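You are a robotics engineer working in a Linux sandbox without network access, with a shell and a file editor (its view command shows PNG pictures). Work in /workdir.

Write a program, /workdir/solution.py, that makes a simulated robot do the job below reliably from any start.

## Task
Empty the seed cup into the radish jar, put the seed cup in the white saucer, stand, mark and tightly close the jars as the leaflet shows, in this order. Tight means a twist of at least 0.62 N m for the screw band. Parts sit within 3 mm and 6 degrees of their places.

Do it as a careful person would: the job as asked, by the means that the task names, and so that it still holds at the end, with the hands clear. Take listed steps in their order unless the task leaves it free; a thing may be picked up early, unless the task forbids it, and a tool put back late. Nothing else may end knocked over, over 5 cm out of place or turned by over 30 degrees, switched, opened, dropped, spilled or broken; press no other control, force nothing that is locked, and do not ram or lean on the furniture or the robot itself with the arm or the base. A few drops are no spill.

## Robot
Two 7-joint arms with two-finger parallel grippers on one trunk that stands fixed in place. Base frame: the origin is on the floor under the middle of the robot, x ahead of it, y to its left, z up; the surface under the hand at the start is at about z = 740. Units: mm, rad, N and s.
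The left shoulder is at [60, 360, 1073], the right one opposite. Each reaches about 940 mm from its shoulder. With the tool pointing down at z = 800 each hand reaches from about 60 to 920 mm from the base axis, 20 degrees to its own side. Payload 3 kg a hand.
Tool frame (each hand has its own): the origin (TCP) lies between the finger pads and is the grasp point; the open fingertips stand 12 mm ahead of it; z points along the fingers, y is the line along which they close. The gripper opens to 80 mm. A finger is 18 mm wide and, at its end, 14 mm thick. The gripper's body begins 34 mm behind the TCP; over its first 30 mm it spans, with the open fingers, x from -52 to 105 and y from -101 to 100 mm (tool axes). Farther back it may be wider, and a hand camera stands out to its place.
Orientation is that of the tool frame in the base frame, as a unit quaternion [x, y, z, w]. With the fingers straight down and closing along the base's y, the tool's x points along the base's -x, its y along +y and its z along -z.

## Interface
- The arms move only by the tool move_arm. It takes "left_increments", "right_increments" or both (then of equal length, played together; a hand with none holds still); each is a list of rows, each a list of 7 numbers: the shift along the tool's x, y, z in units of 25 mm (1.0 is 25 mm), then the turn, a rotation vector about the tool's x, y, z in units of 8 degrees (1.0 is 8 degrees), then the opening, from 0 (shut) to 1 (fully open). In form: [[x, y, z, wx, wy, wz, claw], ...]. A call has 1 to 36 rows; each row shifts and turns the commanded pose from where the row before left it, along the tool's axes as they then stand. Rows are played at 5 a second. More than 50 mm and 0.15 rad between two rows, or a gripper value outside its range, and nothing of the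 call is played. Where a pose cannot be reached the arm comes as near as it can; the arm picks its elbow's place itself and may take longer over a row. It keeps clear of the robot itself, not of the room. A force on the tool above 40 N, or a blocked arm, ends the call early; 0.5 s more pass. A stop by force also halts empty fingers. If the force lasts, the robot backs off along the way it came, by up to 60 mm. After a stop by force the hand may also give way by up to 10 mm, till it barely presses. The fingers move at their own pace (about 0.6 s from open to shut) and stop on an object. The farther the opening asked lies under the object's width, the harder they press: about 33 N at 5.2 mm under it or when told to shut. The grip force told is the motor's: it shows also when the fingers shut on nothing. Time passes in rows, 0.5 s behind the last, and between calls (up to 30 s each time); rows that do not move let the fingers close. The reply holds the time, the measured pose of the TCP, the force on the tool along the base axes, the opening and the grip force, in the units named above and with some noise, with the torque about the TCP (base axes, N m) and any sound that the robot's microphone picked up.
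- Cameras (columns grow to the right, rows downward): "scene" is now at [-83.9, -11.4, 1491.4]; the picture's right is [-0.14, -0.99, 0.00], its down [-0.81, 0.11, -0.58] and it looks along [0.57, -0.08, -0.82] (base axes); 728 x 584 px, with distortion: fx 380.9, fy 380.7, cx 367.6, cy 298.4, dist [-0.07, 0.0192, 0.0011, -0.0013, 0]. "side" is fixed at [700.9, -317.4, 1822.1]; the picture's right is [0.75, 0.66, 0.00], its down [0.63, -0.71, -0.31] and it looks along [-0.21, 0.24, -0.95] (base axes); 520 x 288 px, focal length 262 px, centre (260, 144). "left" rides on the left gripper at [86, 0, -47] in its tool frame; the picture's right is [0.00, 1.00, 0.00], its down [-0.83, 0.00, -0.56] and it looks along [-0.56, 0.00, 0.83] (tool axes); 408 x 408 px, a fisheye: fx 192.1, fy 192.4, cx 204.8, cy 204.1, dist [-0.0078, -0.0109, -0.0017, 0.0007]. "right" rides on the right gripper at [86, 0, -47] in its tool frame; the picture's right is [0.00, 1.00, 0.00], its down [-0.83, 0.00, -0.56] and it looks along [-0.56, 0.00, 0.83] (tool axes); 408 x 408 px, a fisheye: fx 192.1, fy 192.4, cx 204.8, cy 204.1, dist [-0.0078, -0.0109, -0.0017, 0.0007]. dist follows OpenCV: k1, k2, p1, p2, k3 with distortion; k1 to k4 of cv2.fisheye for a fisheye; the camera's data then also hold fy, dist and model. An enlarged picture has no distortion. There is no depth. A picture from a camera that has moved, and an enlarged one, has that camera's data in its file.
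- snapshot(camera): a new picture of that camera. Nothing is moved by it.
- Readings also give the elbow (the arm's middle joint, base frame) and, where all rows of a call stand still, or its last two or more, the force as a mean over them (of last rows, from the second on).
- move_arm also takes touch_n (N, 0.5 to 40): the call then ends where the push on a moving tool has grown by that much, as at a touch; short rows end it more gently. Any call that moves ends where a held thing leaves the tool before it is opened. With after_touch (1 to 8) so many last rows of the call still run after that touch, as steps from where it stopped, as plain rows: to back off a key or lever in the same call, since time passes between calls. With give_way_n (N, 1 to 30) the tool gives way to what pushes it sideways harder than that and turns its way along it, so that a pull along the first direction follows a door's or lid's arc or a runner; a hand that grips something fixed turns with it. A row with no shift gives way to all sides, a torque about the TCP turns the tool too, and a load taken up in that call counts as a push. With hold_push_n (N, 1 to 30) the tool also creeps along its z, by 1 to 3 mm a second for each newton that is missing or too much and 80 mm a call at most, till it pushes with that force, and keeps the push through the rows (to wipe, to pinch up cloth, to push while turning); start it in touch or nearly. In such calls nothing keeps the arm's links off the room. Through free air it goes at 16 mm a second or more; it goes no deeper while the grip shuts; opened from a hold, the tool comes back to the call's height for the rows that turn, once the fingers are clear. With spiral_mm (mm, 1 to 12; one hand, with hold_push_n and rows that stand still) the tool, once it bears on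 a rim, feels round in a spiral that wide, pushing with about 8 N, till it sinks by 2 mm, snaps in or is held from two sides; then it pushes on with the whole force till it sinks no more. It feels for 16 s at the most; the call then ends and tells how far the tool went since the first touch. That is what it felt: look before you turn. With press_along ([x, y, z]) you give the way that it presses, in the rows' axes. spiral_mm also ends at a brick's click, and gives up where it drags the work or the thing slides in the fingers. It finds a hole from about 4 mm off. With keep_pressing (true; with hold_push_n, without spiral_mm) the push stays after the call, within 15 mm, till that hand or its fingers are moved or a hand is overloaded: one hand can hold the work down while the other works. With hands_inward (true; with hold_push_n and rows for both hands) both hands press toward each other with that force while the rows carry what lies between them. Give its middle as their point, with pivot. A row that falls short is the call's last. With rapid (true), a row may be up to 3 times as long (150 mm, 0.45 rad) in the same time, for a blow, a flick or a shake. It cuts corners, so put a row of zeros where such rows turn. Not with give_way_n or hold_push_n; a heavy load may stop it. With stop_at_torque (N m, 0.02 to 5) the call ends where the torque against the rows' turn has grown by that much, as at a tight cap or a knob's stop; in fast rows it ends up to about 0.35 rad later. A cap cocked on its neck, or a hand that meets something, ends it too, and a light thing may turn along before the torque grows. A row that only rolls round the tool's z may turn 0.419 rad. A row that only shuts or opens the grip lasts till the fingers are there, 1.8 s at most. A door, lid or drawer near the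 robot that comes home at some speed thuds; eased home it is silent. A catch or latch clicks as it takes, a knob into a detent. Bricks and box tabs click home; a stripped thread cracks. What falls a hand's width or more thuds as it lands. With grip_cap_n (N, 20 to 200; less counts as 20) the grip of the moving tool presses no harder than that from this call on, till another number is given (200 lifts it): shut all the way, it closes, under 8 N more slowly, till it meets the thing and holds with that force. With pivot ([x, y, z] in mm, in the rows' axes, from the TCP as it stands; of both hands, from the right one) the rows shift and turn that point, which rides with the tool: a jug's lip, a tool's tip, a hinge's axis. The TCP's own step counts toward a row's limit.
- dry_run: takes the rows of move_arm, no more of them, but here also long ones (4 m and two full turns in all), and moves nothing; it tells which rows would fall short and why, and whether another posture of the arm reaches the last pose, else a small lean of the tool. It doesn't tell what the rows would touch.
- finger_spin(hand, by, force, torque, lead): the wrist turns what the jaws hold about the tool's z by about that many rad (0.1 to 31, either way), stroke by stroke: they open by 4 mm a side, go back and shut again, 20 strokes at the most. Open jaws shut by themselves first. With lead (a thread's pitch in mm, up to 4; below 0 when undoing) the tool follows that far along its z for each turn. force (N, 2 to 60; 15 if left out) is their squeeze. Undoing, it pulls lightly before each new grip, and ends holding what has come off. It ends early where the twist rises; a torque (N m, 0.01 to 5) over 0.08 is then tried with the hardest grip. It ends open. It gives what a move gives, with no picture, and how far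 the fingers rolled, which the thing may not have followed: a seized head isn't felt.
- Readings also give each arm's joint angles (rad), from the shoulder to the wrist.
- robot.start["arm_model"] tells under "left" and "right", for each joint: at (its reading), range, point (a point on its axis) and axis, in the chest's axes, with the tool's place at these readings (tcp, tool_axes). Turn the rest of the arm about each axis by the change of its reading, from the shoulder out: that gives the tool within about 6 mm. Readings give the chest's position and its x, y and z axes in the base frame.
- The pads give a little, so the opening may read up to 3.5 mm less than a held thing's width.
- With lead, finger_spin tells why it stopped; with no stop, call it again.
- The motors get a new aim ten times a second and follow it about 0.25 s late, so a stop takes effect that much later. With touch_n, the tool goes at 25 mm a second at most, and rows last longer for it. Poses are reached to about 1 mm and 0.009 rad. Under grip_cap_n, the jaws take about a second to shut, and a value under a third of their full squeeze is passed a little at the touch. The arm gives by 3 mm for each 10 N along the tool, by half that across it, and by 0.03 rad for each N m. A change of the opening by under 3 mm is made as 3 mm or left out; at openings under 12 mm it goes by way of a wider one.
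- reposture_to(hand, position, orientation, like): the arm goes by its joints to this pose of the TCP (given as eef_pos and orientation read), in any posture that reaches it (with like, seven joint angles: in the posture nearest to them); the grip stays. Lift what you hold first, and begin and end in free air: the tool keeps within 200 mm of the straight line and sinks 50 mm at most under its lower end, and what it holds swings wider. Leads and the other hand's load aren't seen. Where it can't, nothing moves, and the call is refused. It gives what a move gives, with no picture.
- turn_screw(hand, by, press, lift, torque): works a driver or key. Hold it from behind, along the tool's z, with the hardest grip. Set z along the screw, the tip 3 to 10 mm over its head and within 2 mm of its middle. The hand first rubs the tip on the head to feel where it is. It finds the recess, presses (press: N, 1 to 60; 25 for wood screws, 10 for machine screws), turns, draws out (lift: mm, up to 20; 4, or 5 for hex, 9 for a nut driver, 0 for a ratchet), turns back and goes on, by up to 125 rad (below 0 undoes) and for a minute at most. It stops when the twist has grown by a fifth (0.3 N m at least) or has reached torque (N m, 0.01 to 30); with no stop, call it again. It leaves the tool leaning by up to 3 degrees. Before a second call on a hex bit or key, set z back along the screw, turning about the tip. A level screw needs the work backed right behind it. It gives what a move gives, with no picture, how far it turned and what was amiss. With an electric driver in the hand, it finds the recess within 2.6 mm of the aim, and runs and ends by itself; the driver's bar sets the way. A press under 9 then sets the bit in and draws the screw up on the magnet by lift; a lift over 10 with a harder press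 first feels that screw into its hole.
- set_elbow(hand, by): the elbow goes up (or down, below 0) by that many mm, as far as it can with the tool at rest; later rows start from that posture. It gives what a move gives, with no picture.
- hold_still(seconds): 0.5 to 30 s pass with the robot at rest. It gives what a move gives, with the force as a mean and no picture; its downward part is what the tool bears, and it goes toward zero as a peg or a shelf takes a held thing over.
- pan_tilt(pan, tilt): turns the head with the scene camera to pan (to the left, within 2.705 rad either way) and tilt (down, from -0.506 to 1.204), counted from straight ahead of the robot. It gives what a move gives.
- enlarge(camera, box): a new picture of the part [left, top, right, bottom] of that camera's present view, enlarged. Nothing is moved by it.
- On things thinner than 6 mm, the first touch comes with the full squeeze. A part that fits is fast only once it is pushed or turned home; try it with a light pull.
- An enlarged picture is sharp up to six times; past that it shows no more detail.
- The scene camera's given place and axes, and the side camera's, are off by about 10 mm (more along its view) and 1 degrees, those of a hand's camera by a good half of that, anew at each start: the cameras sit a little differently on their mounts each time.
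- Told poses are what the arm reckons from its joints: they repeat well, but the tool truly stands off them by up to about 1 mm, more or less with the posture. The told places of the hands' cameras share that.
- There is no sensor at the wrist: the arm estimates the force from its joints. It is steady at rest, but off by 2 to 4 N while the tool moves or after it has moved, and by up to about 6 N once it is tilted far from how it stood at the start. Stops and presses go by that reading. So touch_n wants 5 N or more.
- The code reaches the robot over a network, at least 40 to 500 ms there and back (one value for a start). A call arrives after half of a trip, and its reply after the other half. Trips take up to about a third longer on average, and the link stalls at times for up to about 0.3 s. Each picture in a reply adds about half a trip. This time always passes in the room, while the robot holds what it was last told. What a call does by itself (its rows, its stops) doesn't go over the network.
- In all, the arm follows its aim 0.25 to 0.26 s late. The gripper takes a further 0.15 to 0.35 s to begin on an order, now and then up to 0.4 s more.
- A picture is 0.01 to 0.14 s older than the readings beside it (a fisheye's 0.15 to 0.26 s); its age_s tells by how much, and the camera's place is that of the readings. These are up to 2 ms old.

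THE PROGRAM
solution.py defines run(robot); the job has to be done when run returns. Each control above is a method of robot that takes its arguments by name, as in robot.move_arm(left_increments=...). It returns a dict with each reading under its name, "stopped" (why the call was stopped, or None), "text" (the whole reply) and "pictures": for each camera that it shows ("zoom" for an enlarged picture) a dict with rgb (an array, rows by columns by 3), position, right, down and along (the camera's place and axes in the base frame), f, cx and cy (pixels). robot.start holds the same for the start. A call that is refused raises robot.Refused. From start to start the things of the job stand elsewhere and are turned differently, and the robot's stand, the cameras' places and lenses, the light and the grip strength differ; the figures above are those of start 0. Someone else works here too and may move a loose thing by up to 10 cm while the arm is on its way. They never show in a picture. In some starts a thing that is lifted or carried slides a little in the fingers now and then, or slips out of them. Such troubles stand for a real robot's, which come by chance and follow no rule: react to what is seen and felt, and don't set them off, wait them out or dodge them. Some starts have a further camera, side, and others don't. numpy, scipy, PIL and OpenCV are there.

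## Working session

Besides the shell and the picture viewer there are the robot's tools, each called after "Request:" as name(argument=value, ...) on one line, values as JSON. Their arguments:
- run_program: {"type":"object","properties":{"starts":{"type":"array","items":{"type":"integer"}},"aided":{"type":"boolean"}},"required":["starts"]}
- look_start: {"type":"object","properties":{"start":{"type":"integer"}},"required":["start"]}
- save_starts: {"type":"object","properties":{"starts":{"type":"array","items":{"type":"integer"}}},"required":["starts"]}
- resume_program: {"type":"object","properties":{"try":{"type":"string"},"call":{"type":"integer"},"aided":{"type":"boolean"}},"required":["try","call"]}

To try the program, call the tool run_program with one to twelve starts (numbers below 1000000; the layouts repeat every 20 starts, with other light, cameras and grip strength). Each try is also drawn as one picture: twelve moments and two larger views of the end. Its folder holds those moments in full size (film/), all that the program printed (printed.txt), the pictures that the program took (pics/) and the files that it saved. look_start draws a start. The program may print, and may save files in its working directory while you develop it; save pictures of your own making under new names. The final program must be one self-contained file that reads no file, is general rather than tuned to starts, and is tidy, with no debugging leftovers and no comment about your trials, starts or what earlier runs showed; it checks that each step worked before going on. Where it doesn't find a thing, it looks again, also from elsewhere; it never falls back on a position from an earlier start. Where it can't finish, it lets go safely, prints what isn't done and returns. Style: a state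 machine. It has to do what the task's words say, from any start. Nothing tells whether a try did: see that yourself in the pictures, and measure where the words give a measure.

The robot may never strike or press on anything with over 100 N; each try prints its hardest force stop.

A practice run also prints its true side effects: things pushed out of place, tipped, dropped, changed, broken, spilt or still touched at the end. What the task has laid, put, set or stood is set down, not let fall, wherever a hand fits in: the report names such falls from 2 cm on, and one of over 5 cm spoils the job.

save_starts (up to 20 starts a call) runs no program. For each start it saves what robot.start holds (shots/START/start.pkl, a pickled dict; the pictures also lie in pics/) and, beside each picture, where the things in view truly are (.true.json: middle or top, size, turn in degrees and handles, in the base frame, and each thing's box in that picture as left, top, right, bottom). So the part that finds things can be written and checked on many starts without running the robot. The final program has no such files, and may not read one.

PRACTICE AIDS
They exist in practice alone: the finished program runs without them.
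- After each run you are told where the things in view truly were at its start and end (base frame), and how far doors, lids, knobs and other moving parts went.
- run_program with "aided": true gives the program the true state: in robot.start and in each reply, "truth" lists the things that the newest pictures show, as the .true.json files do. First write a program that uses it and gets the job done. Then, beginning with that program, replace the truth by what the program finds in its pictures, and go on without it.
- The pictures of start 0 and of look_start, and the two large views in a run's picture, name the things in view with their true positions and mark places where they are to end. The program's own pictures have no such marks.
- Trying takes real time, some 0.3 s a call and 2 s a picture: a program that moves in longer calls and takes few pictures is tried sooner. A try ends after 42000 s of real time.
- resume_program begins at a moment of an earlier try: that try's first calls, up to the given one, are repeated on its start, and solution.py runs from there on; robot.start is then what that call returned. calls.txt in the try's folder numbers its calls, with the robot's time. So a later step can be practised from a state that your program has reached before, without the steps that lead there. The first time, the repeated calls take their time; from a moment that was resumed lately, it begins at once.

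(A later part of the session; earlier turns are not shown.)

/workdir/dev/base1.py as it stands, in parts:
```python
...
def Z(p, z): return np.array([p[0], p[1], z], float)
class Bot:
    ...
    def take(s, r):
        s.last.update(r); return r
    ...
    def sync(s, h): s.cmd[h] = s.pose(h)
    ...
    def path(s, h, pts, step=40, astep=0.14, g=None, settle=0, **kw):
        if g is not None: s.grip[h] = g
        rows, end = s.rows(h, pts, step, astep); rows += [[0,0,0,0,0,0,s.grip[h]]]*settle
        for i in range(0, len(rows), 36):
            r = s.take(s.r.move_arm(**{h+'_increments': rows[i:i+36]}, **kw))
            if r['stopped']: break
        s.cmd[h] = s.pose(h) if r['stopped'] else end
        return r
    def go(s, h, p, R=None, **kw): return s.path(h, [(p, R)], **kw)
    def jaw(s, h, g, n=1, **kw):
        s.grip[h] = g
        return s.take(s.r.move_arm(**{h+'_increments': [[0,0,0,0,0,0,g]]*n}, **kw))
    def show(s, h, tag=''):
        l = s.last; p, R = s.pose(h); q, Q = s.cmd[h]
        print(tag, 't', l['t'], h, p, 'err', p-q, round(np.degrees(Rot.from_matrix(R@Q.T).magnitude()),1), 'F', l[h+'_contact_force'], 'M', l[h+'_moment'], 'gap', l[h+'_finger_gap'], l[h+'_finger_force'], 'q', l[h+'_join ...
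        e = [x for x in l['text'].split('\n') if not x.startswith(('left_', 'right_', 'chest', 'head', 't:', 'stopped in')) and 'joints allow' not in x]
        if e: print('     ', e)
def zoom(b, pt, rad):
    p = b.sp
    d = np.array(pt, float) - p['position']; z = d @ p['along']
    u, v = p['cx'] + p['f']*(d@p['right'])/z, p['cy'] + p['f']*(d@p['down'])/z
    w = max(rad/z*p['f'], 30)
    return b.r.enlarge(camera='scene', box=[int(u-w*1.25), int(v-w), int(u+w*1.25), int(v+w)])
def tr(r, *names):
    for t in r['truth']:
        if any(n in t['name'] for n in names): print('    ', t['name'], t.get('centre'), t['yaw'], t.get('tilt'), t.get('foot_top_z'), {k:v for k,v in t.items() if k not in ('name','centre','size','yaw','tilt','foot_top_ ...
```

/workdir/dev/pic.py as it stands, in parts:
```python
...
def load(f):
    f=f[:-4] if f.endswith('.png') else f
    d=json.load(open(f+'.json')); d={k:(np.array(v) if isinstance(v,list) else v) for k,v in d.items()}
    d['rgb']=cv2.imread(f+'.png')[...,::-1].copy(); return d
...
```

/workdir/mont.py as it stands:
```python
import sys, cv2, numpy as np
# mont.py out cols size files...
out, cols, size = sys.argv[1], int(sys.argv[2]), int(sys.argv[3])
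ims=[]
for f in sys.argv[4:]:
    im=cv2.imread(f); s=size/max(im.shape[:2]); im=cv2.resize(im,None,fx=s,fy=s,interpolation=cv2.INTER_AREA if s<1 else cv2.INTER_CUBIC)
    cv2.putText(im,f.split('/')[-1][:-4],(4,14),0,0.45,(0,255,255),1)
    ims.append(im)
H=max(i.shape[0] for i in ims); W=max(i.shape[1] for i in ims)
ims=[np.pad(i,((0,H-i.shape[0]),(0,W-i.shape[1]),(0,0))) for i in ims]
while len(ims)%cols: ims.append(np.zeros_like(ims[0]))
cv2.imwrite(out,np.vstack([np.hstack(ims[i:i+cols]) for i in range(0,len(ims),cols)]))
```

```bash
cd /workdir
grep -v "^     [a-z]" runs/008_start2/printed.txt | cut -c1-330 | head -14
cat > dev/kin.py <<'EOF'
import numpy as np, pickle
from scipy.spatial.transform import Rotation as Rot
np.set_printoptions(precision=2, suppress=True, linewidth=200)
def Rz(d): return Rot.from_euler('z', d, degrees=True).as_matrix()
def Ry(d): return Rot.from_euler('y', d, degrees=True).as_matrix()
def tilt(yaw, t=0): return Rz(yaw) @ Ry(-t) @ np.diag([-1., 1., -1.])
class Arm:
    def __init__(s, start, h):
        m = start['arm_model'][h]; s.at = np.array(m['at']); s.lim = np.array(m['range'])
        o = np.array(start['chest position']); s.pt = np.array(m['point']) + o
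        s.ax = np.array(m['axis']); s.ax /= np.linalg.norm(s.ax, axis=1)[:, None]
        s.tcp = np.array(m['tcp']) + o; s.R = Rot.from_matrix(np.array(m['tool_axes']).T).as_matrix()
    def fk(s, q):
        R = np.eye(3); t = np.zeros(3); P = []; A = []
        for i in range(7):
            P.append(R @ s.pt[i] + t); A.append(R @ s.ax[i])
            Ri = Rot.from_rotvec(s.ax[i]*(q[i]-s.at[i])).as_matrix()
            t = t + R @ (s.pt[i] - Ri @ s.pt[i]); R = R @ Ri
        return R @ s.tcp + t, R @ s.R, np.array(P), np.array(A)
if __name__ == '__main__':
    st = pickle.load(open('shots/2/start.pkl', 'rb'))
    for h in ('left', 'right'):
        a = Arm(st, h); p, R, P, A = a.fk(np.zeros(7)); print(h, p, '\n', R, '\n', np.hstack([P, A]), a.lim)
    a = Arm(st, 'left'); print(a.fk([-2.47, -0.435, 2.829, 1.941, 2.876, -0.574, 1.361])[0])
EOF
python3 dev/kin.py
```

```text
 t 6.9 left [562.7 224.8 949.7] err [-0.3 -0.2 -0.3] 0.2 F [-0.7, -3.7, -1.3] M [0.2, -0.03, 0.1] gap 80.0 0.1 q [-1.281, -0.754, 1.763, 2.407, 2.456, 0.213, 1.557] 
at cup t 10.9 left [562.8 225.1 768.7] err [-0.2  0.1  0.7] 0.3 F [-1.0, -3.2, -1.0] M [0.38, 0.02, 0.14] gap 80.0 0.1 q [-1.429, -1.321, 2.103, 2.299, 2.862, 0.478, 1.677] 
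grip t 12.3 left [562.8 225.1 768.8] err [-0.2  0.1  0.8] 0.3 F [-1.0, -3.3, -0.7] M [0.34, 0.04, 0.13] gap 38.4 26.5 q [-1.429, -1.321, 2.103, 2.299, 2.862, 0.478, 1.677] 
over jar t 17.5 left [564.1 226.5 919.4] err [-163.11  -38.62   38.4 ] 39.8 F [0.6, -3.1, -0.1] M [0.12, 0.0, 0.15] gap 38.4 27.2 q [-1.716, -0.895, 2.147, 1.892, 2.852, -0.569, 1.728] 
      ['left hand out of reach, approached as far as the arm can: row 9 (row 9: joint 5, 6 at its end (1 is at the shoulder); short by 23.0 mm and 0.105 rad)']
pour 50 t 22.9 left [556.4 235.7 907. ] err [-170.78  -29.04   29.73] 47.9 F [-1.2, -2.2, 0.0] M [0.16, -0.31, 0.05] gap 38.4 27.0 q [-2.321, -0.492, 2.686, 1.906, 2.878, -0.572, 1.4] 
pour 70 t 24.9 left [555.9 237.8 905.2] err [-171.68  -31.52   29.01] 57.9 F [-1.1, -2.6, 0.0] M [0.28, -0.11, 0.07] gap 38.4 27.1 q [-2.414, -0.469, 2.77, 1.911, 2.878, -0.567, 1.372] 
      ['left hand out of reach, approached as far as the arm can: row 2 (row 2: joint 5, 6 at its end (1 is at the shoulder); short by 2.0 mm and 0.052 rad)']
pour 90 t 28.8 left [549.7 238.3 905. ] err [-178.47  -37.78   27.2 ] 71.0 F [0.9, -3.1, 0.2] M [0.25, 0.16, 0.19] gap 38.4 26.8 q [-2.47, -0.447, 2.827, 1.929, 2.873, -0.569, 1.367] 
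pour 105 t 32.4 left [544.7 239.5 906.5] err [-184.09  -43.64   26.58] 82.9 F [0.5, -2.6, 1.0] M [0.26, 0.06, -0.02] gap 38.4 27.2 q [-2.47, -0.435, 2.829, 1.941, 2.876, -0.574, 1.361] 
pour 120 t 35.9 left [539.1 239.5 908.1] err [-190.34  -51.13   27.58] 95.2 F [-0.8, -2.5, 0.1] M [0.41, -0.22, -0.17] gap 38.4 27.4 q [-2.468, -0.415, 2.831, 1.965, 2.875, -0.567, 1.367] 
pour 130 t 38.9 left [535.7 239.3 909.1] err [-194.18  -56.37   29.07] 103.8 F [-1.0, -1.9, 0.3] M [0.23, 0.0, -0.09] gap 38.4 26.7 q [-2.473, -0.41, 2.838, 1.97, 2.878, -0.574, 1.363] 
back t 42.8 left [543.7 242.7 889.4] err [-183.51  -22.42    8.4 ] 45.5 F [-1.6, -3.2, 0.2] M [0.07, -0.07, 0.03] gap 38.4 27.2 q [-1.449, -1.286, 2.033, 2.047, 2.841, -0.407, 2.093] 
      ['left hand out of reach, approached as far as the arm can: row 11 (row 11: joint 5, 7 at its end (1 is at the shoulder); short by 3.0 mm and 0.07 rad)']
left [ -27.85  359.95 1980.14] 
 [[ 1.  0. -0.]
 [-0.  1.  0.]
 [ 0. -0.  1.]] 
 [[  60.1   359.9  1073.1     0.      0.     -1.  ]
 [  60.1   359.9  1073.1    -0.      1.      0.  ]
 [  60.1   359.88 1389.15   -0.      0.     -1.  ]
 [ 142.64  359.88 1389.11   -0.      1.      0.  ]
 [  60.12  359.89 1773.14    0.     -0.     -1.  ]
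 [  60.12  359.89 1773.14    0.      1.     -0.  ]
 [ -27.85  359.92 1880.14    0.     -0.     -1.  ]] [[-2.86  2.86]
 [-1.73  1.73]
 [-2.86  2.86]
 [ 0.1   3.04]
 [-2.86  2.86]
 [-0.58  3.12]
 [-3.65  2.08]]
right [ -27.97 -360.08 1979.98] 
 [[ 1.  0. -0.]
 [-0.  1.  0.]
 [ 0. -0.  1.]] 
 [[  60.1  -360.1  1073.1     0.      0.      1.  ]
 [  60.1  -360.1  1073.1     0.      1.      0.  ]
 [  60.14 -360.11 1389.05    0.     -0.      1.  ]
 [ 142.65 -360.12 1389.07    0.      1.     -0.  ]
 [  60.11 -360.09 1772.98    0.      0.      1.  ]
 [  60.11 -360.09 1772.98    0.      1.     -0.  ]
 [ -27.97 -360.07 1879.98   -0.      0.      1.  ]] [[-2.86  2.86]
 [-1.73  1.73]
 [-2.86  2.86]
 [ 0.1   3.04]
 [-2.86  2.86]
 [-0.58  3.12]
 [-3.65  2.08]]
[545.22 239.15 906.82]
```

```bash
cd /workdir
cat dev/base1.py > solution.py; cat >> solution.py <<'EOF'
def run(robot):
    b = Bot(robot); h = 'left'
    # start 2
    C = np.array([563, 225, 746.]); J = np.array([730, 297, 851.]); t = 50
    b.path(h, [(Z(C, 1000), tilt(-90)), (Z(C, 950), tilt(-180, -t))]); b.show(h)
    b.go(h, Z(C, 800)); b.go(h, Z(C, 768), step=8, settle=1, touch_n=8); b.show(h, 'at cup')
    b.jaw(h, 0); b.show(h, 'grip')
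    b.go(h, Z(C, 900), step=20); robot.snapshot(camera=h)
    hd = 125
    def pose(th):
        R = Rz(hd) @ Ry(th)
        lip = R @ np.array([20, 0, 12.])
        hgt = np.interp(th, [0, 30, 60, 80, 130], [42, 28, 14, 7, 6]); back = np.interp(th, [0, 60, 90, 130], [-12, -10, -9, -5])
        return J + Rz(hd) @ [back, 0, hgt] - lip, tilt(hd+180, -(t-th))
    p, R = pose(20)
    b.path(h, [(Z(C, 920), tilt(-120, -t)), (Z(C, 920), tilt(hd+180, -t)), (Z(p, 920), R), (p, R)], astep=0.1); b.show(h, 'over jar')
    for a0, a1 in ((20, 50), (50, 70), (70, 90), (90, 105), (105, 120), (120, 130)):
        b.path(h, [pose(a) for a in np.arange(a0+2.5, a1+.1, 2.5)], settle=3); b.show(h, 'pour %d' % a1)
        r = zoom(b, J, 90); tr(r, 'seed cup', 'radish jar'); robot.snapshot(camera=h)
    b.path(h, [pose(a) for a in np.arange(125, 20, -5)], settle=3); b.show(h, 'back')
    robot.snapshot(camera=h)
    b.go(h, Z(p, 1000)); robot.snapshot(camera=h)
    r = zoom(b, Z(J, 780), 90)
EOF
```

```text
(no output)
```

Request:
run_program(starts=[2], aided=true)

```text
start 2: the program ran to its end; ended at 52 s after 30 calls; force stops 0; side effects: radish cup is still touched; picture: runs/009_start2/film.png
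truly, at the start (base frame, mm): seed cup middle [563.0, 225.0, 763.0], turned 104.0 degrees; radish jar middle [730.0, 297.0, 798.0], turned 36.0 degrees; cup saucer top [602.0, 336.0, 750.0], turned -88.0 degrees; wooden jar stand middle [617.0, 8.0, 757.0], turned -89.0 degrees; radish marker middle [791.0, -426.0, 770.0], turned -91.0 degrees; sprouting screen middle [573.0, -245.0, 752.0], turned 70.0 degrees; mung jar middle [765.0, 383.0, 798.0], turned -90.0 degrees; mung marker middle [794.0, -266.0, 770.0], turned -91.0 degrees; sprouting screen middle [593.0, -342.0, 752.0], turned -91.0 degrees; lentil jar middle [765.0, 207.0, 798.0], turned -90.0 degrees; lentil marker middle [793.0, -346.0, 770.0], turned -91.0 degrees; sprouting screen middle [610.0, -422.0, 752.0], turned -161.0 degrees; screw band middle [656.0, -256.0, 756.0], turned 65.0 degrees; screw band middle [688.0, -344.0, 756.0], turned 89.0 degrees; screw band middle [686.0, -432.0, 756.0], turned 89.0 degrees
truly, at the end (base frame, mm): seed cup middle [749.0, 268.0, 994.0], turned -133.0 degrees; radish jar middle [730.0, 297.0, 798.0], turned 36.0 degrees; cup saucer top [602.0, 336.0, 750.0], turned -88.0 degrees; wooden jar stand middle [617.0, 8.0, 757.0], turned -89.0 degrees; radish marker middle [791.0, -426.0, 770.0], turned -91.0 degrees; sprouting screen middle [573.0, -245.0, 752.0], turned 70.0 degrees; mung jar middle [765.0, 383.0, 798.0], turned -90.0 degrees; mung marker middle [794.0, -266.0, 770.0], turned -91.0 degrees; sprouting screen middle [593.0, -342.0, 752.0], turned -91.0 degrees; lentil jar middle [765.0, 207.0, 798.0], turned -90.0 degrees; lentil marker middle [793.0, -346.0, 770.0], turned -91.0 degrees; sprouting screen middle [610.0, -422.0, 752.0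], turned -161.0 degrees; screw band middle [656.0, -256.0, 756.0], turned 65.0 degrees; screw band middle [688.0, -344.0, 756.0], turned 89.0 degrees; screw band middle [686.0, -432.0, 756.0], turned 89.0 degrees; jar board middle [695.0, 295.0, 745.0], turned -90.0 degrees
t [562.5 225.3 768.1] err [-0.5  0.3  0.1] 0.2 F [-1.4, -3.9, 0.2] M [0.42, -0.1, 0.21] gap 80.0 0.1 q [0.173, 0.504, 0.108, 2.342, -2.716, 0.606, -0.22] 
grip t 11.2 left [562.5 225.3 768.2] err [-0.5  0.3  0.2] 0.2 F [-1.3, -3.8, 0.2] M [0.43, -0.09, 0.21] gap 38.4 26.5 q [0.173, 0.504, 0.108, 2.342, -2.716, 0.606, -0.22] 
over jar t 20.6 left [748.7 269.3 878.8] err [-0.93  0.34 -0.43] 0.2 F [0.4, -0.9, 0.4] M [-0.14, -0.09, 0.19] gap 38.4 27.2 q [0.195, 0.962, 0.056, 1.059, -0.386, 1.536, -0.63] 
pour 50 t 24.4 left [747.6 270.9 876.6] err [-0.97  0.43 -0.67] 0.3 F [0.4, -1.3, -0.2] M [0.12, -0.2, 0.01] gap 38.4 27.0 q [-0.045, 0.675, 0.208, 1.613, -0.175, 0.867, -0.728] 
     seed cup [749.0, 268.0, 873.0] -136.0 50 [844.0, 902.0] 
     radish jar [730.0, 297.0, 798.0] 36.0 0 [746.0, 851.0] 
pour 70 t 28.2 left [745.6 274.8 875.6] err [-0.34  0.56 -0.59] 0.4 F [1.2, -1.9, -1.4] M [0.33, 0.0, -0.11] gap 38.4 27.2 q [-0.29, 0.635, 0.415, 1.833, 0.077, 0.503, -0.991] 
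     seed cup [748.0, 271.0, 873.0] -140.0 70 [845.0, 901.0] 
     radish jar [730.0, 297.0, 798.0] 36.0 0 [746.0, 851.0] 
pour 90 t 32.2 left [741.3 279.9 877.7] err [-0.75  0.1  -0.1 ] 0.4 F [-0.4, -0.8, -2.7] M [0.04, -0.04, -0.37] gap 38.4 27.3 q [-0.672, 0.761, 0.806, 1.96, 0.367, 0.248, -1.422] 
     seed cup [744.0, 276.0, 877.0] -145.0 90 [853.0, 900.0] 
     radish jar [730.0, 297.0, 798.0] 36.0 0 [746.0, 851.0] 
pour 105 t 35.6 left [736.8 286.2 879.5] err [-1.18  0.6  -0.42] 0.2 F [-2.0, -1.5, -3.7] M [0.12, -0.44, -0.35] gap 38.4 26.8 q [-0.953, 1.019, 1.087, 2.018, 0.401, 0.127, -1.682] 
     seed cup [740.0, 282.0, 880.0] -149.0 105 [853.0, 907.0] 
     radish jar [730.0, 297.0, 798.0] 36.0 0 [746.0, 851.0] 
pour 120 t 39.1 left [733.1 291.7 880.5] err [-0.57 -0.06 -0.02] 0.2 F [-1.4, 0.3, -3.8] M [-0.23, -0.38, -0.44] gap 38.4 27.3 q [-1.141, 1.356, 1.253, 2.046, 0.344, 0.099, -1.895] 
     seed cup [736.0, 288.0, 882.0] -152.0 120 [853.0, 911.0] 
     radish jar [730.0, 297.0, 798.0] 36.0 0 [746.0, 851.0] 
pour 130 t 42.2 left [729.4 296.  879.4] err [-1.37  0.1  -0.63] 0.2 F [0.2, -0.6, -3.5] M [-0.17, -0.19, -0.56] gap 38.4 27.1 q [-1.23, 1.573, 1.307, 2.046, 0.3, 0.143, -2.021] 
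     seed cup [732.0, 292.0, 882.0] -154.0 130 [853.0, 911.0] 
     radish jar [730.0, 297.0, 798.0] 36.0 0 [746.0, 851.0] 
back t 48.7 left [748.5 269.5 878.4] err [-1.21  0.65 -0.51] 0.2 F [0.5, -1.6, 0.2] M [0.06, -0.09, 0.03] gap 38.4 26.9 q [0.175, 0.888, 0.054, 1.183, -0.337, 1.41, -0.635]
```

```bash
cd /workdir; R=$(ls -d runs/* | tail -1); grep -v "^     [a-z]" $R/printed.txt | cut -c1-250 | head -5; python3 mont.py pics/m.png 4 400 $(ls $R/pics/*.png | grep -v /000_)
```

```text
 t 5.7 left [562.9 224.7 950.1] err [-0.1 -0.3  0.1] 0.2 F [0.6, -3.1, 0.7] M [0.35, 0.15, 0.13] gap 80.0 0.1 q [0.19, 0.04, 0.026, 2.421, -2.396, 0.241, -0.592] 
at cup t 9.6 left [562.5 225.3 768.1] err [-0.5  0.3  0.1] 0.2 F [-1.4, -3.9, 0.2] M [0.42, -0.1, 0.21] gap 80.0 0.1 q [0.173, 0.504, 0.108, 2.342, -2.716, 0.606, -0.22] 
grip t 11.2 left [562.5 225.3 768.2] err [-0.5  0.3  0.2] 0.2 F [-1.3, -3.8, 0.2] M [0.43, -0.09, 0.21] gap 38.4 26.5 q [0.173, 0.504, 0.108, 2.342, -2.716, 0.606, -0.22] 
over jar t 20.6 left [748.7 269.3 878.8] err [-0.93  0.34 -0.43] 0.2 F [0.4, -0.9, 0.4] M [-0.14, -0.09, 0.19] gap 38.4 27.2 q [0.195, 0.962, 0.056, 1.059, -0.386, 1.536, -0.63] 
pour 50 t 24.4 left [747.6 270.9 876.6] err [-0.97  0.43 -0.67] 0.3 F [0.4, -1.3, -0.2] M [0.12, -0.2, 0.01] gap 38.4 27.0 q [-0.045, 0.675, 0.208, 1.613, -0.175, 0.867, -0.728] 
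```

View /workdir/pics/m.png

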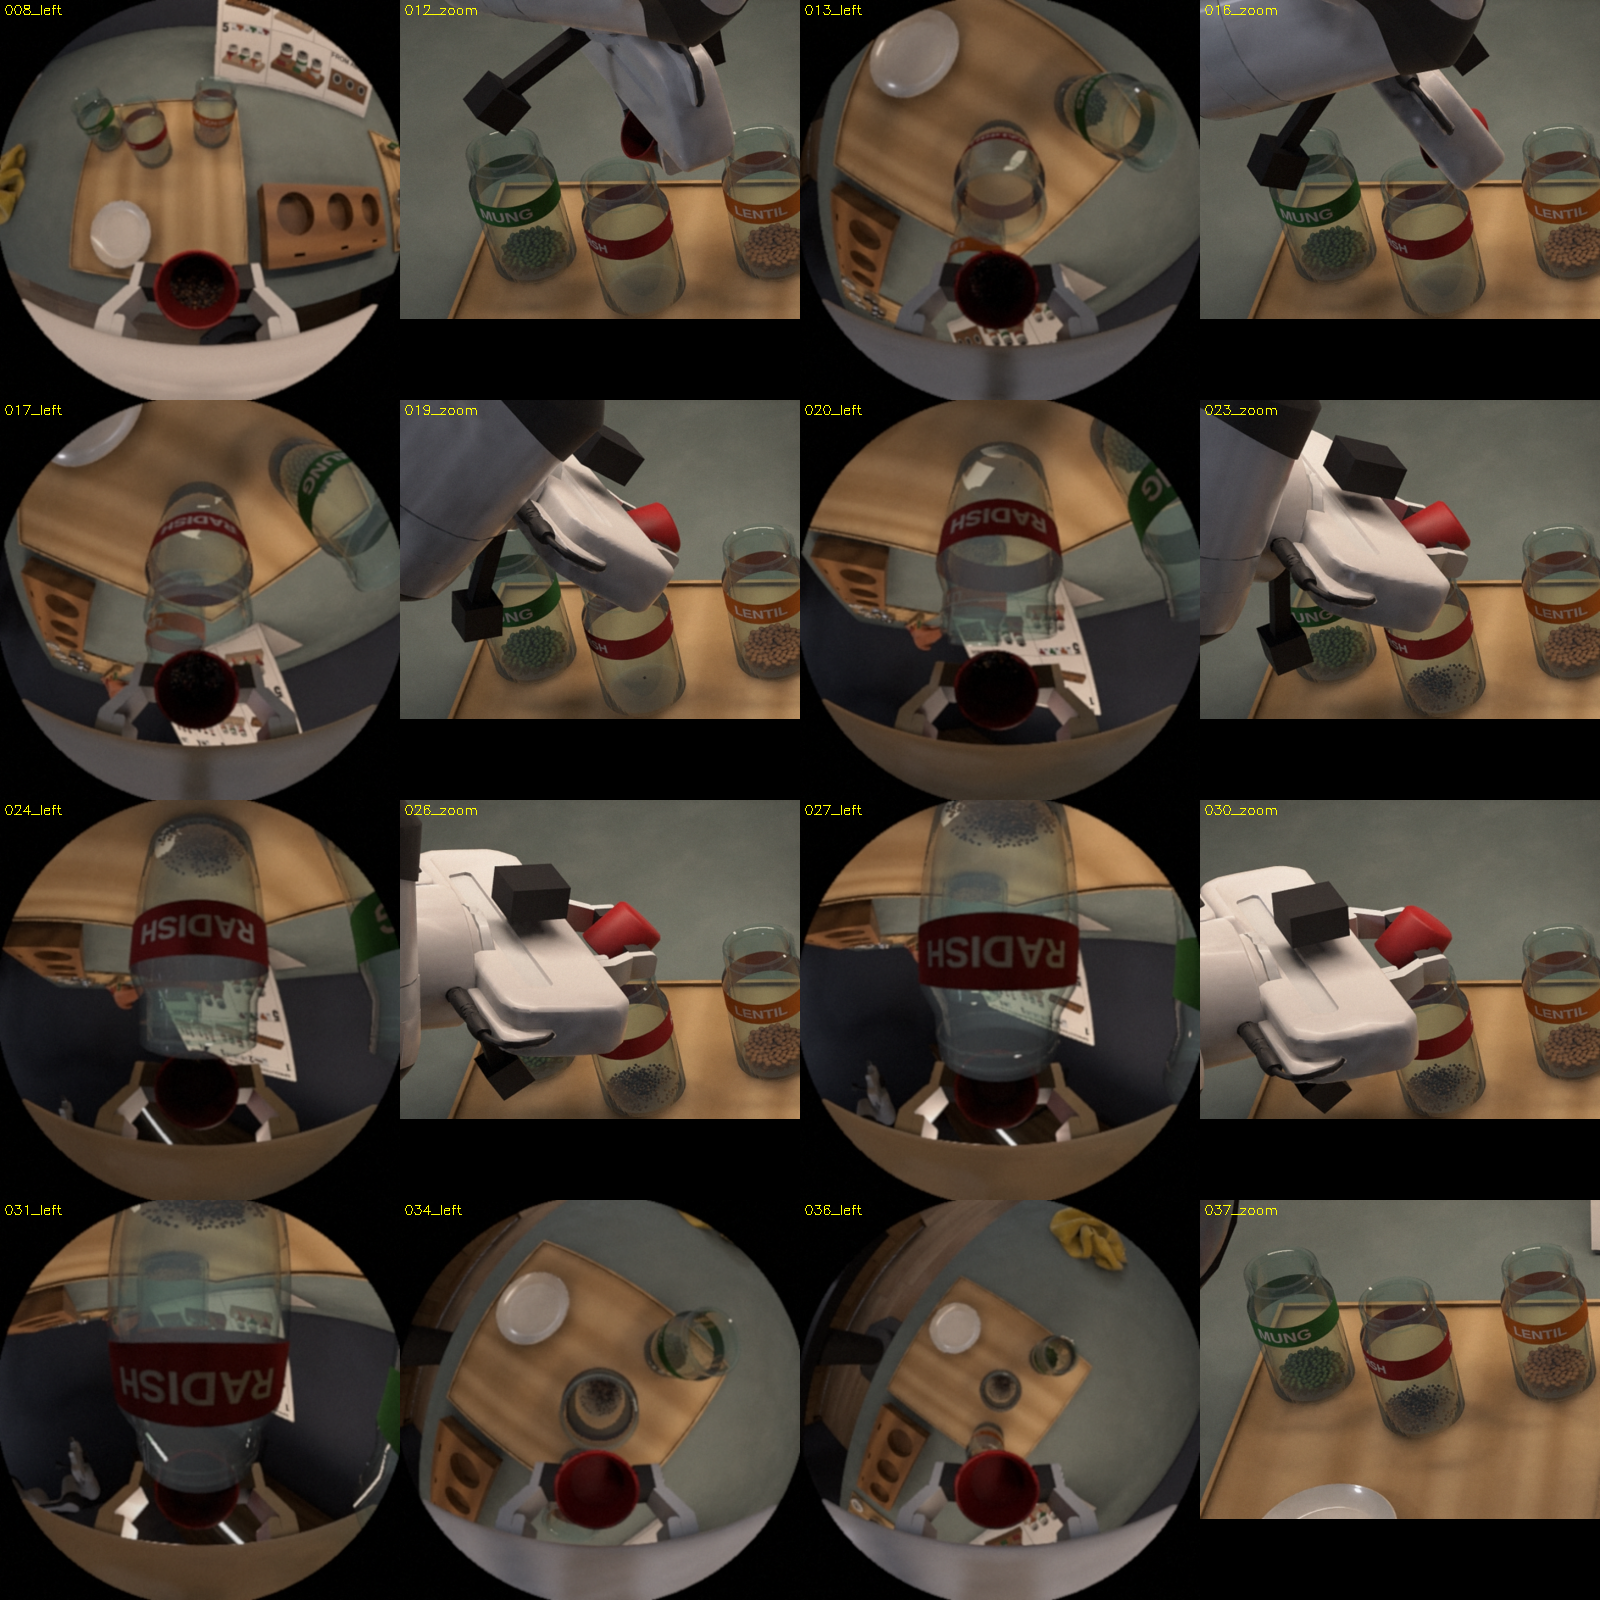

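```bash
cd /workdir
cat dev/base1.py > solution.py; cat >> solution.py <<'EOF'
def run(robot):
    b = Bot(robot, {'left': 1.0, 'right': 0.0}); h = 'right'
    W = np.array([632.5, -78, 830])
    def mv(h, rows, **kw):
        r = b.take(robot.move_arm(**{h+'_increments': rows}, **kw)); b.sync(h); b.show(h); return r
    def nr(r):
        for t in r['truth']:
            c = t.get('centre'); p = b.pose('right')[0]
            if c and np.hypot(c[0]-p[0], c[1]-p[1]) < 20: print('    ', t['name'], c, t['yaw'], t.get('tilt'), t.get('foot_top_z'))
    for k in range(3):
        mv(h, [[0,0,0,0,0,0,0.85]])
        mv(h, [[0,0,-0.0,0,0,-2.5,0.85]]*(7 if k == 0 else 12))
        p, R = b.pose(h); b.go(h, Z(W, [866, 864, 862][k]), g=0.85); b.show(h, 'regrip')
        mv(h, [[0,0,0,0,0,0,0]])
        mv(h, [[0,0,0,0,0,0,0]]*2+[[0,0,0,0,0,2.5,0]]*12 + [[0,0,0,0,0,0,0]]*2, hold_push_n=9)
        nr(zoom(b, W, 60))
    b.grip[h] = 0
    b.go(h, Z(W, 875), tilt(-100), step=5); b.show(h, 'up a bit')
    S = np.array([540, 0, 1010.])
    b.go(h, Z(W, 1010), tilt(-100), step=20); b.go(h, S, tilt(-45), step=20, settle=3); b.show(h, 'station')
    # holder: heading -45, horizontal, camera down
    L = 'left'; Rh = tilt(-45, 90); G = S - [0, 0, 88] - 4*Rh[:, 2]
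    b.path(L, [(G - 120*Rh[:, 2] + [0, 0, 40], tilt(-45, 45)), (G - 100*Rh[:, 2], Rh)], settle=2); b.show(L, 'pre')
    robot.snapshot(camera='left')
    b.go(L, G, Rh, step=8, settle=2); b.show(L, 'at'); robot.snapshot(camera='left')
    b.jaw(L, 0, 4); b.show(L, 'held'); b.show(h, 'top')
    nr(zoom(b, S - [0, 0, 50], 90))
    for k in range(14):
        mv(h, [[0,0,0,0,0,0.35,0]]*2 + [[0,0,0,0,0,0,0]]*4); b.show(L, '   ')
        if k % 2: nr(zoom(b, S - [0, 0, 50], 90))
    for k in range(3):
        mv(h, [[0,0,0,0,0,-0.35,0]] + [[0,0,0,0,0,0,0]]*4); b.show(L, '   ')
    nr(zoom(b, S - [0, 0, 50], 90))
EOF
```

```text
(no output)
```

Request:
resume_program(try="005_start2", call=31, aided=true)

```text
start 2: the program ran to its end; ended at 151 s after 53 calls; force stops 0; side effects: seed band is still touched; lentil jar is still touched; picture: runs/010_start2/film.png
truly, at the start (base frame, mm): seed cup middle [563.0, 225.0, 763.0], turned 104.0 degrees; radish jar middle [730.0, 297.0, 798.0], turned 36.0 degrees; cup saucer top [602.0, 336.0, 750.0], turned -88.0 degrees; wooden jar stand middle [617.0, 8.0, 757.0], turned -89.0 degrees; radish marker middle [791.0, -426.0, 770.0], turned -91.0 degrees; sprouting screen middle [573.0, -245.0, 752.0], turned 70.0 degrees; mung jar middle [765.0, 383.0, 798.0], turned -90.0 degrees; mung marker middle [794.0, -266.0, 770.0], turned -91.0 degrees; sprouting screen middle [593.0, -342.0, 752.0], turned -91.0 degrees; lentil jar middle [765.0, 207.0, 798.0], turned -90.0 degrees; lentil marker middle [793.0, -346.0, 770.0], turned -91.0 degrees; sprouting screen middle [610.0, -422.0, 752.0], turned -161.0 degrees; screw band middle [656.0, -256.0, 756.0], turned 65.0 degrees; screw band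 middle [688.0, -344.0, 756.0], turned 89.0 degrees; screw band middle [686.0, -432.0, 756.0], turned 89.0 degrees
truly, at the end (base frame, mm): seed cup middle [563.0, 225.0, 763.0], turned 104.0 degrees; radish jar middle [730.0, 297.0, 798.0], turned 36.0 degrees; cup saucer top [602.0, 336.0, 750.0], turned -88.0 degrees; wooden jar stand middle [617.0, 7.0, 757.0], turned -89.0 degrees; radish marker middle [797.0, -435.0, 770.0], turned -89.0 degrees; sprouting screen middle [541.0, 0.0, 1001.0], turned -140.0 degrees; mung jar middle [765.0, 383.0, 798.0], turned -90.0 degrees; mung marker middle [796.0, -275.0, 770.0], turned -89.0 degrees; sprouting screen middle [583.0, -407.0, 752.0], turned 83.0 degrees; lentil jar middle [541.0, -1.0, 948.0], turned 59.0 degrees; lentil marker middle [797.0, -355.0, 770.0], turned -91.0 degrees; sprouting screen middle [620.0, -443.0, 752.0], turned -159.0 degrees; screw band middle [541.0, -1.0, 999.0], turned 118.0 degrees; screw band middle [692.0, -357.0, 756.0], turned 91.0 degrees; screw band middle [692.0, -445.0, 756.0], turned 91.0 degrees; jar board middle [695.0, 295.0, 745.0], turned -90.0 degrees
17, 1.899, 0.829, 1.236, 2.075] 
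    t 140.5 left [535.4   3.7 921.6] err [-1.77  0.87 -0.4 ] 1.2 F [-4.6, -2.4, -4.5] M [0.15, -0.13, -1.19] gap 56.4 27.1 q [-0.461, 0.623, 0.956, 2.424, 2.731, 1.077, -3.478] 
     sprouting screen [541.0, -2.0, 1002.0] -146.0 1 [995.0, 1008.0]
     lentil jar [540.0, -2.0, 949.0] 54.0 1 [896.0, 1001.0]
     screw band [540.0, -2.0, 1000.0] 112.0 1 [989.0, 1010.0]
 t 143.0 right [ 540.6   -0.8 1007.3] err [0. 0. 0.] 0.0 F [1.7, -2.1, 1.6] M [0.33, -0.29, 0.27] gap 55.3 27.1 q [1.834, 1.009, -1.552, 1.873, 1.035, 1.403, 2.079] 
    t 143.0 left [535.9   4.  921.3] err [-1.27  1.17 -0.7 ] 0.8 F [-2.6, -1.8, -4.7] M [-0.23, -0.76, -1.11] gap 56.4 26.9 q [-0.461, 0.623, 0.956, 2.424, 2.74, 1.077, -3.482] 
 t 145.0 right [ 540.4   -0.7 1007.6] err [0. 0. 0.] 0.0 F [0.4, -2.0, 2.2] M [0.18, -0.25, 0.31] gap 54.5 26.3 q [1.801, 1.365, -1.751, 1.848, 1.319, 1.686, 2.082] 
    t 145.0 left [536.2   4.1 921.2] err [-0.97  1.27 -0.8 ] 0.7 F [-1.1, -0.7, -5.1] M [-0.4, -0.72, -0.98] gap 56.4 27.2 q [-0.461, 0.627, 0.956, 2.424, 2.742, 1.082, -3.484] 
     sprouting screen [541.0, -1.0, 1001.0] -146.0 1 [994.0, 1008.0]
     lentil jar [541.0, -2.0, 948.0] 54.0 1 [895.0, 1001.0]
     screw band [540.0, -1.0, 999.0] 112.0 1 [989.0, 1010.0]
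 t 147.2 right [ 540.7   -0.7 1007.6] err [0. 0. 0.] 0.0 F [0.5, -0.2, 3.1] M [0.06, -0.59, -0.61] gap 54.5 26.2 q [1.801, 1.361, -1.747, 1.847, 1.316, 1.684, 2.059] 
    t 147.2 left [536.2   4.  921.2] err [-0.97  1.17 -0.8 ] 0.6 F [-1.7, -2.7, -4.0] M [-0.05, -0.31, -0.22] gap 56.4 27.0 q [-0.457, 0.625, 0.96, 2.429, 2.773, 1.091, -3.498] 
 t 149.0 right [ 540.4   -0.4 1007.5] err [0. 0. 0.] 0.0 F [0.8, 0.3, 3.0] M [0.05, -0.55, -0.83] gap 54.5 26.5 q [1.801, 1.356, -1.744, 1.847, 1.314, 1.681, 2.025] 
    t 149.0 left [536.4   4.  921.1] err [-0.77  1.17 -0.9 ] 1.0 F [-1.9, -3.6, -4.0] M [-0.11, -0.23, -0.03] gap 56.2 26.6 q [-0.456, 0.625, 0.96, 2.429, 2.784, 1.094, -3.505] 
 t 150.8 right [ 540.7   -0.6 1007.3] err [0. 0. 0.] 0.0 F [1.0, 0.3, 3.2] M [0.14, -0.15, -1.29] gap 54.5 26.6 q [1.801, 1.347, -1.74, 1.847, 1.309, 1.677, 1.983] 
    t 150.8 left [536.7   4.1 920.8] err [-0.47  1.27 -1.2 ] 1.8 F [-0.9, -3.9, -3.7] M [-0.07, -0.48, 0.52] gap 56.2 26.3 q [-0.452, 0.625, 0.96, 2.431, 2.801, 1.101, -3.519] 
     sprouting screen [541.0, 0.0, 1001.0] -140.0 1 [994.0, 1008.0]
     lentil jar [541.0, -1.0, 948.0] 59.0 1 [895.0, 1001.0]
     screw band [541.0, -1.0, 999.0] 118.0 1 [989.0, 1010.0]
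```

```bash
cd /workdir; R=$(ls -d runs/* | tail -1); cat $R/printed.txt | sed 's/ q \[[^]]*\]//; s/err \[[^]]*\]//' | cut -c1-200; python3 mont.py pics/m.png 4 400 $(ls $R/pics/*.png | tail -11 | head -8)
```

```text
 t 58.4 right [632.3 -77.8 867.7]  0.0 F [-0.2, -0.3, 0.8] M [0.01, -0.34, -0.12] gap 67.6 0.0 
 t 60.5 right [632.4 -78.1 867.5]  0.0 F [-0.4, -1.2, -0.1] M [0.07, -0.14, -0.32] gap 67.6 0.1 
regrip t 61.5 right [632.4 -78.6 866.1]  0.3 F [-0.7, -1.3, -0.2] M [0.08, -0.13, -0.32] gap 67.6 0.1 
 t 63.4 right [632.4 -78.6 866.1]  0.0 F [-1.0, -1.5, 0.0] M [0.08, -0.19, -0.31] gap 55.7 27.0 
 t 67.9 right [633.1 -77.9 862.7]  0.0 F [-3.3, -2.9, 9.6] M [0.01, -0.23, -0.23] gap 55.7 27.3 
     sprouting screen [634.0, -77.0, 857.0] 62.0 0 [851.0, 864.0]
     lentil jar [633.0, -78.0, 804.0] -99.0 0 [752.0, 857.0]
     screw band [633.0, -77.0, 859.0] -174.0 0 [848.0, 869.0]
 t 70.0 right [632.9 -77.5 862.8]  0.0 F [-0.4, -0.7, 0.2] M [0.09, -0.33, -0.27] gap 67.6 0.0 
 t 73.2 right [632.2 -78.3 858. ]  0.0 F [-1.1, -1.5, 0.2] M [0.07, -0.24, -0.18] gap 67.6 0.0 
regrip t 74.2 right [632.7 -78.  864.4]  0.6 F [-0.7, -0.8, 0.1] M [-0.08, -0.19, -0.4] gap 67.6 0.1 
 t 76.2 right [632.5 -78.  864.3]  0.0 F [-0.7, -0.7, 0.1] M [-0.07, -0.17, -0.39] gap 55.5 26.7 
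 t 80.6 right [633.1 -77.3 861.1]  0.0 F [-0.8, -2.1, 8.8] M [-0.07, -0.37, -0.1] gap 55.5 27.0 
     sprouting screen [632.0, -78.0, 857.0] 44.0 0 [851.0, 864.0]
     lentil jar [633.0, -77.0, 804.0] -117.0 0 [752.0, 857.0]
     screw band [633.0, -77.0, 856.0] -54.0 0 [845.0, 866.0]
 t 82.7 right [632.7 -77.1 861.1]  0.0 F [-0.3, -0.7, -1.1] M [0.08, -0.29, -0.22] gap 68.6 0.1 
 t 85.9 right [632.7 -78.  856.5]  0.0 F [0.6, -0.6, -0.6] M [0.24, -0.29, -0.17] gap 68.6 0.0 
regrip t 86.9 right [632.2 -78.1 862. ]  0.4 F [-0.5, -1.9, -1.4] M [0.35, -0.28, -0.32] gap 68.6 0.0 
 t 88.6 right [632.4 -78.2 862.3]  0.0 F [-0.5, -2.3, 2.2] M [0.09, -0.27, -0.29] gap 54.9 27.4 
 t 93.0 right [632.9 -76.9 861.7]  0.0 F [-1.2, -0.5, 9.3] M [-0.01, -0.45, -0.01] gap 54.7 26.7 
     sprouting screen [634.0, -77.0, 857.0] 165.0 0 [851.0, 864.0]
     lentil jar [633.0, -77.0, 804.0] 4.0 0 [752.0, 857.0]
     screw band [633.0, -77.0, 856.0] 67.0 0 [845.0, 866.0]
up a bit t 94.9 right [631.8 -78.6 870.4]  0.3 F [-1.0, -1.1, -4.1] M [0.13, -0.33, -0.2] gap 54.7 27.0 
station t 99.8 right [ 540.1   -1.5 1006.6]  0.4 F [-0.9, -1.6, -1.3] M [0.26, -0.25, -0.15] gap 54.7 26.9 
pre t 106.8 left [465.4  74.5 921.9]  0.1 F [-0.5, -0.8, -4.7] M [-0.31, -0.57, -0.59] gap 79.8 0.1 
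at t 111.0 left [536.4   3.8 921.6]  0.1 F [-1.6, -1.3, -3.3] M [-0.25, -0.3, -0.55] gap 79.8 0.0 
held t 113.7 left [536.    3.4 921.5]  0.1 F [-1.9, -2.1, -3.6] M [-0.33, -0.14, -0.5] gap 56.4 26.9 
top t 113.7 right [ 540.3   -1.4 1006.2]  0.4 F [-0.3, -1.4, -1.4] M [0.35, -0.57, -0.15] gap 54.7 27.0 
     sprouting screen [541.0, -1.0, 1002.0] -139.0 0 [995.0, 1008.0]
     lentil jar [540.0, -1.0, 949.0] 59.0 0 [896.0, 1001.0]
     screw band [540.0, -1.0, 1000.0] 122.0 0 [989.0, 1010.0]
 t 116.1 right [ 540.2   -1.2 1006.1]  0.0 F [0.0, -1.3, -1.1] M [0.19, -0.5, 0.47] gap 54.7 26.3 
    t 116.1 left [535.6   3.7 921.4]  1.4 F [-0.4, -1.8, -2.7] M [-0.21, 0.0, -1.43] gap 56.4 26.6 
 t 118.1 right [ 540.4   -1.3 1006.4]  0.0 F [-0.7, -3.3, -2.5] M [0.37, -0.43, 0.85] gap 54.7 26.0 
    t 118.1 left [535.6   3.9 921.6]  1.9 F [-0.1, -0.2, -2.3] M [-0.18, -0.2, -1.62] gap 56.2 26.8 
     sprouting screen [541.0, -1.0, 1002.0] -144.0 0 [995.0, 1008.0]
     lentil jar [540.0, -2.0, 949.0] 55.0 0 [896.0, 1001.0]
     screw band [541.0, -2.0, 1000.0] 114.0 0 [990.0, 1010.0]
 t 120.5 right [ 539.9   -0.7 1006.7]  0.0 F [-0.2, 1.3, -2.2] M [0.26, -0.51, 0.39] gap 55.3 26.7 
    t 120.5 left [536.3   3.3 921.9]  1.4 F [-1.2, -4.1, -2.9] M [-0.18, -0.35, -1.26] gap 56.4 27.0 
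 t 122.6 right [ 540.4   -0.4 1006.4]  0.0 F [1.2, 0.7, -0.2] M [0.19, -0.7, 0.14] gap 55.5 27.0 
    t 122.6 left [536.3   4.  921.6]  1.0 F [-2.5, -3.6, -3.4] M [-0.08, -0.09, -0.97] gap 56.4 27.4 
     sprouting screen [542.0, -1.0, 1002.0] -145.0 0 [995.0, 1008.0]
     lentil jar [541.0, -2.0, 949.0] 55.0 0 [896.0, 1001.0]
     screw band [541.0, -2.0, 1000.0] 113.0 0 [990.0, 1010.0]
 t 125.0 right [ 540.4   -0.4 1006.3]  0.0 F [1.0, 0.5, -1.9] M [0.37, -0.3, 0.05] gap 55.1 26.9 
    t 125.0 left [536.4   3.5 921.5]  0.8 F [-2.2, -4.8, -3.8] M [0.0, -0.43, -0.88] gap 56.4 27.8 
 t 127.0 right [ 540.6   -0.9 1006.5]  0.0 F [1.7, 0.0, -0.9] M [0.05, -0.57, 0.52] gap 54.7 26.4 
    t 127.0 left [536.1   4.1 921.5]  1.5 F [-2.6, -2.7, -4.3] M [-0.1, -0.33, -1.16] gap 56.4 26.9 
     sprouting screen [542.0, -1.0, 1002.0] -145.0 0 [995.0, 1008.0]
     lentil jar [541.0, -2.0, 949.0] 54.0 0 [896.0, 1001.0]
     screw band [541.0, -2.0, 1000.0] 113.0 0 [989.0, 1010.0]
 t 129.6 right [ 540.6    0.1 1006.5]  0.0 F [0.3, 0.6, 0.2] M [0.24, -0.35, 0.52] gap 55.1 27.0 
    t 129.6 left [536.2   3.5 921.6]  1.7 F [-2.2, -4.2, -4.7] M [-0.17, -0.7, -1.41] gap 56.4 26.8 
 t 131.6 right [ 540.7   -1.1 1006.5]  0.0 F [3.7, -1.4, -0.6] M [0.2, -0.29, 0.51] gap 55.5 26.9 
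    t 131.6 left [535.8   4.4 921.6]  1.1 F [-3.0, -2.3, -5.1] M [-0.34, -0.28, -1.01] gap 56.4 26.9 
     sprouting screen [542.0, -1.0, 1002.0] -146.0 0 [995.0, 1008.0]
     lentil jar [541.0, -2.0, 949.0] 54.0 0 [896.0, 1001.0]
     screw band [541.0, -1.0, 1000.0] 112.0 0 [989.0, 1010.0]
 t 134.0 right [ 540.2   -0.6 1006.7]  0.0 F [4.4, 1.8, -0.6] M [0.11, -0.49, 0.09] gap 55.3 26.9 
    t 134.0 left [535.6   3.3 921.8]  0.9 F [-2.8, -4.5, -5.1] M [-0.01, -0.28, -0.89] gap 56.4 26.8 
 t 136.0 right [ 540.6   -1.2 1006.7]  0.0 F [1.6, -1.8, -0.5] M [-0.01, -0.79, 0.38] gap 54.7 26.5 
    t 136.0 left [535.8   4.3 921.4]  1.1 F [-2.7, -0.8, -5.1] M [-0.15, -0.12, -1.03] gap 56.4 26.9 
     sprouting screen [542.0, -1.0, 1002.0] -146.0 0 [995.0, 1008.0]
     lentil jar [541.0, -1.0, 949.0] 54.0 0 [896.0, 1001.0]
     screw band [541.0, -1.0, 1000.0] 112.0 0 [989.0, 1010.0]
 t 138.4 right [ 540.1   -0.4 1007. ]  0.0 F [2.8, -1.2, -1.2] M [0.11, -0.39, 0.7] gap 54.9 26.8 
    t 138.4 left [535.4   3.5 921.8]  1.7 F [-3.6, -2.0, -4.8] M [-0.2, -0.44, -1.53] gap 56.4 26.7 
 t 140.5 right [ 540.1   -0.7 1007.1]  0.0 F [2.0, -0.2, -0.4] M [0.0, -0.86, 0.36] gap 55.5 26.9 
    t 140.5 left [535.4   3.7 921.6]  1.2 F [-4.6, -2.4, -4.5] M [0.15, -0.13, -1.19] gap 56.4 27.1 
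     sprouting screen [541.0, -2.0, 1002.0] -146.0 1 [995.0, 1008.0]
     lentil jar [540.0, -2.0, 949.0] 54.0 1 [896.0, 1001.0]
     screw band [540.0, -2.0, 1000.0] 112.0 1 [989.0, 1010.0]
 t 143.0 right [ 540.6   -0.8 1007.3]  0.0 F [1.7, -2.1, 1.6] M [0.33, -0.29, 0.27] gap 55.3 27.1 
    t 143.0 left [535.9   4.  921.3]  0.8 F [-2.6, -1.8, -4.7] M [-0.23, -0.76, -1.11] gap 56.4 26.9 
 t 145.0 right [ 540.4   -0.7 1007.6]  0.0 F [0.4, -2.0, 2.2] M [0.18, -0.25, 0.31] gap 54.5 26.3 
    t 145.0 left [536.2   4.1 921.2]  0.7 F [-1.1, -0.7, -5.1] M [-0.4, -0.72, -0.98] gap 56.4 27.2 
     sprouting screen [541.0, -1.0, 1001.0] -146.0 1 [994.0, 1008.0]
     lentil jar [541.0, -2.0, 948.0] 54.0 1 [895.0, 1001.0]
     screw band [540.0, -1.0, 999.0] 112.0 1 [989.0, 1010.0]
 t 147.2 right [ 540.7   -0.7 1007.6]  0.0 F [0.5, -0.2, 3.1] M [0.06, -0.59, -0.61] gap 54.5 26.2 
    t 147.2 left [536.2   4.  921.2]  0.6 F [-1.7, -2.7, -4.0] M [-0.05, -0.31, -0.22] gap 56.4 27.0 
 t 149.0 right [ 540.4   -0.4 1007.5]  0.0 F [0.8, 0.3, 3.0] M [0.05, -0.55, -0.83] gap 54.5 26.5 
    t 149.0 left [536.4   4.  921.1]  1.0 F [-1.9, -3.6, -4.0] M [-0.11, -0.23, -0.03] gap 56.2 26.6 
 t 150.8 right [ 540.7   -0.6 1007.3]  0.0 F [1.0, 0.3, 3.2] M [0.14, -0.15, -1.29] gap 54.5 26.6 
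    t 150.8 left [536.7   4.1 920.8]  1.8 F [-0.9, -3.9, -3.7] M [-0.07, -0.48, 0.52] gap 56.2 26.3 
     sprouting screen [541.0, 0.0, 1001.0] -140.0 1 [994.0, 1008.0]
     lentil jar [541.0, -1.0, 948.0] 59.0 1 [895.0, 1001.0]
     screw band [541.0, -1.0, 999.0] 118.0 1 [989.0, 1010.0]
```

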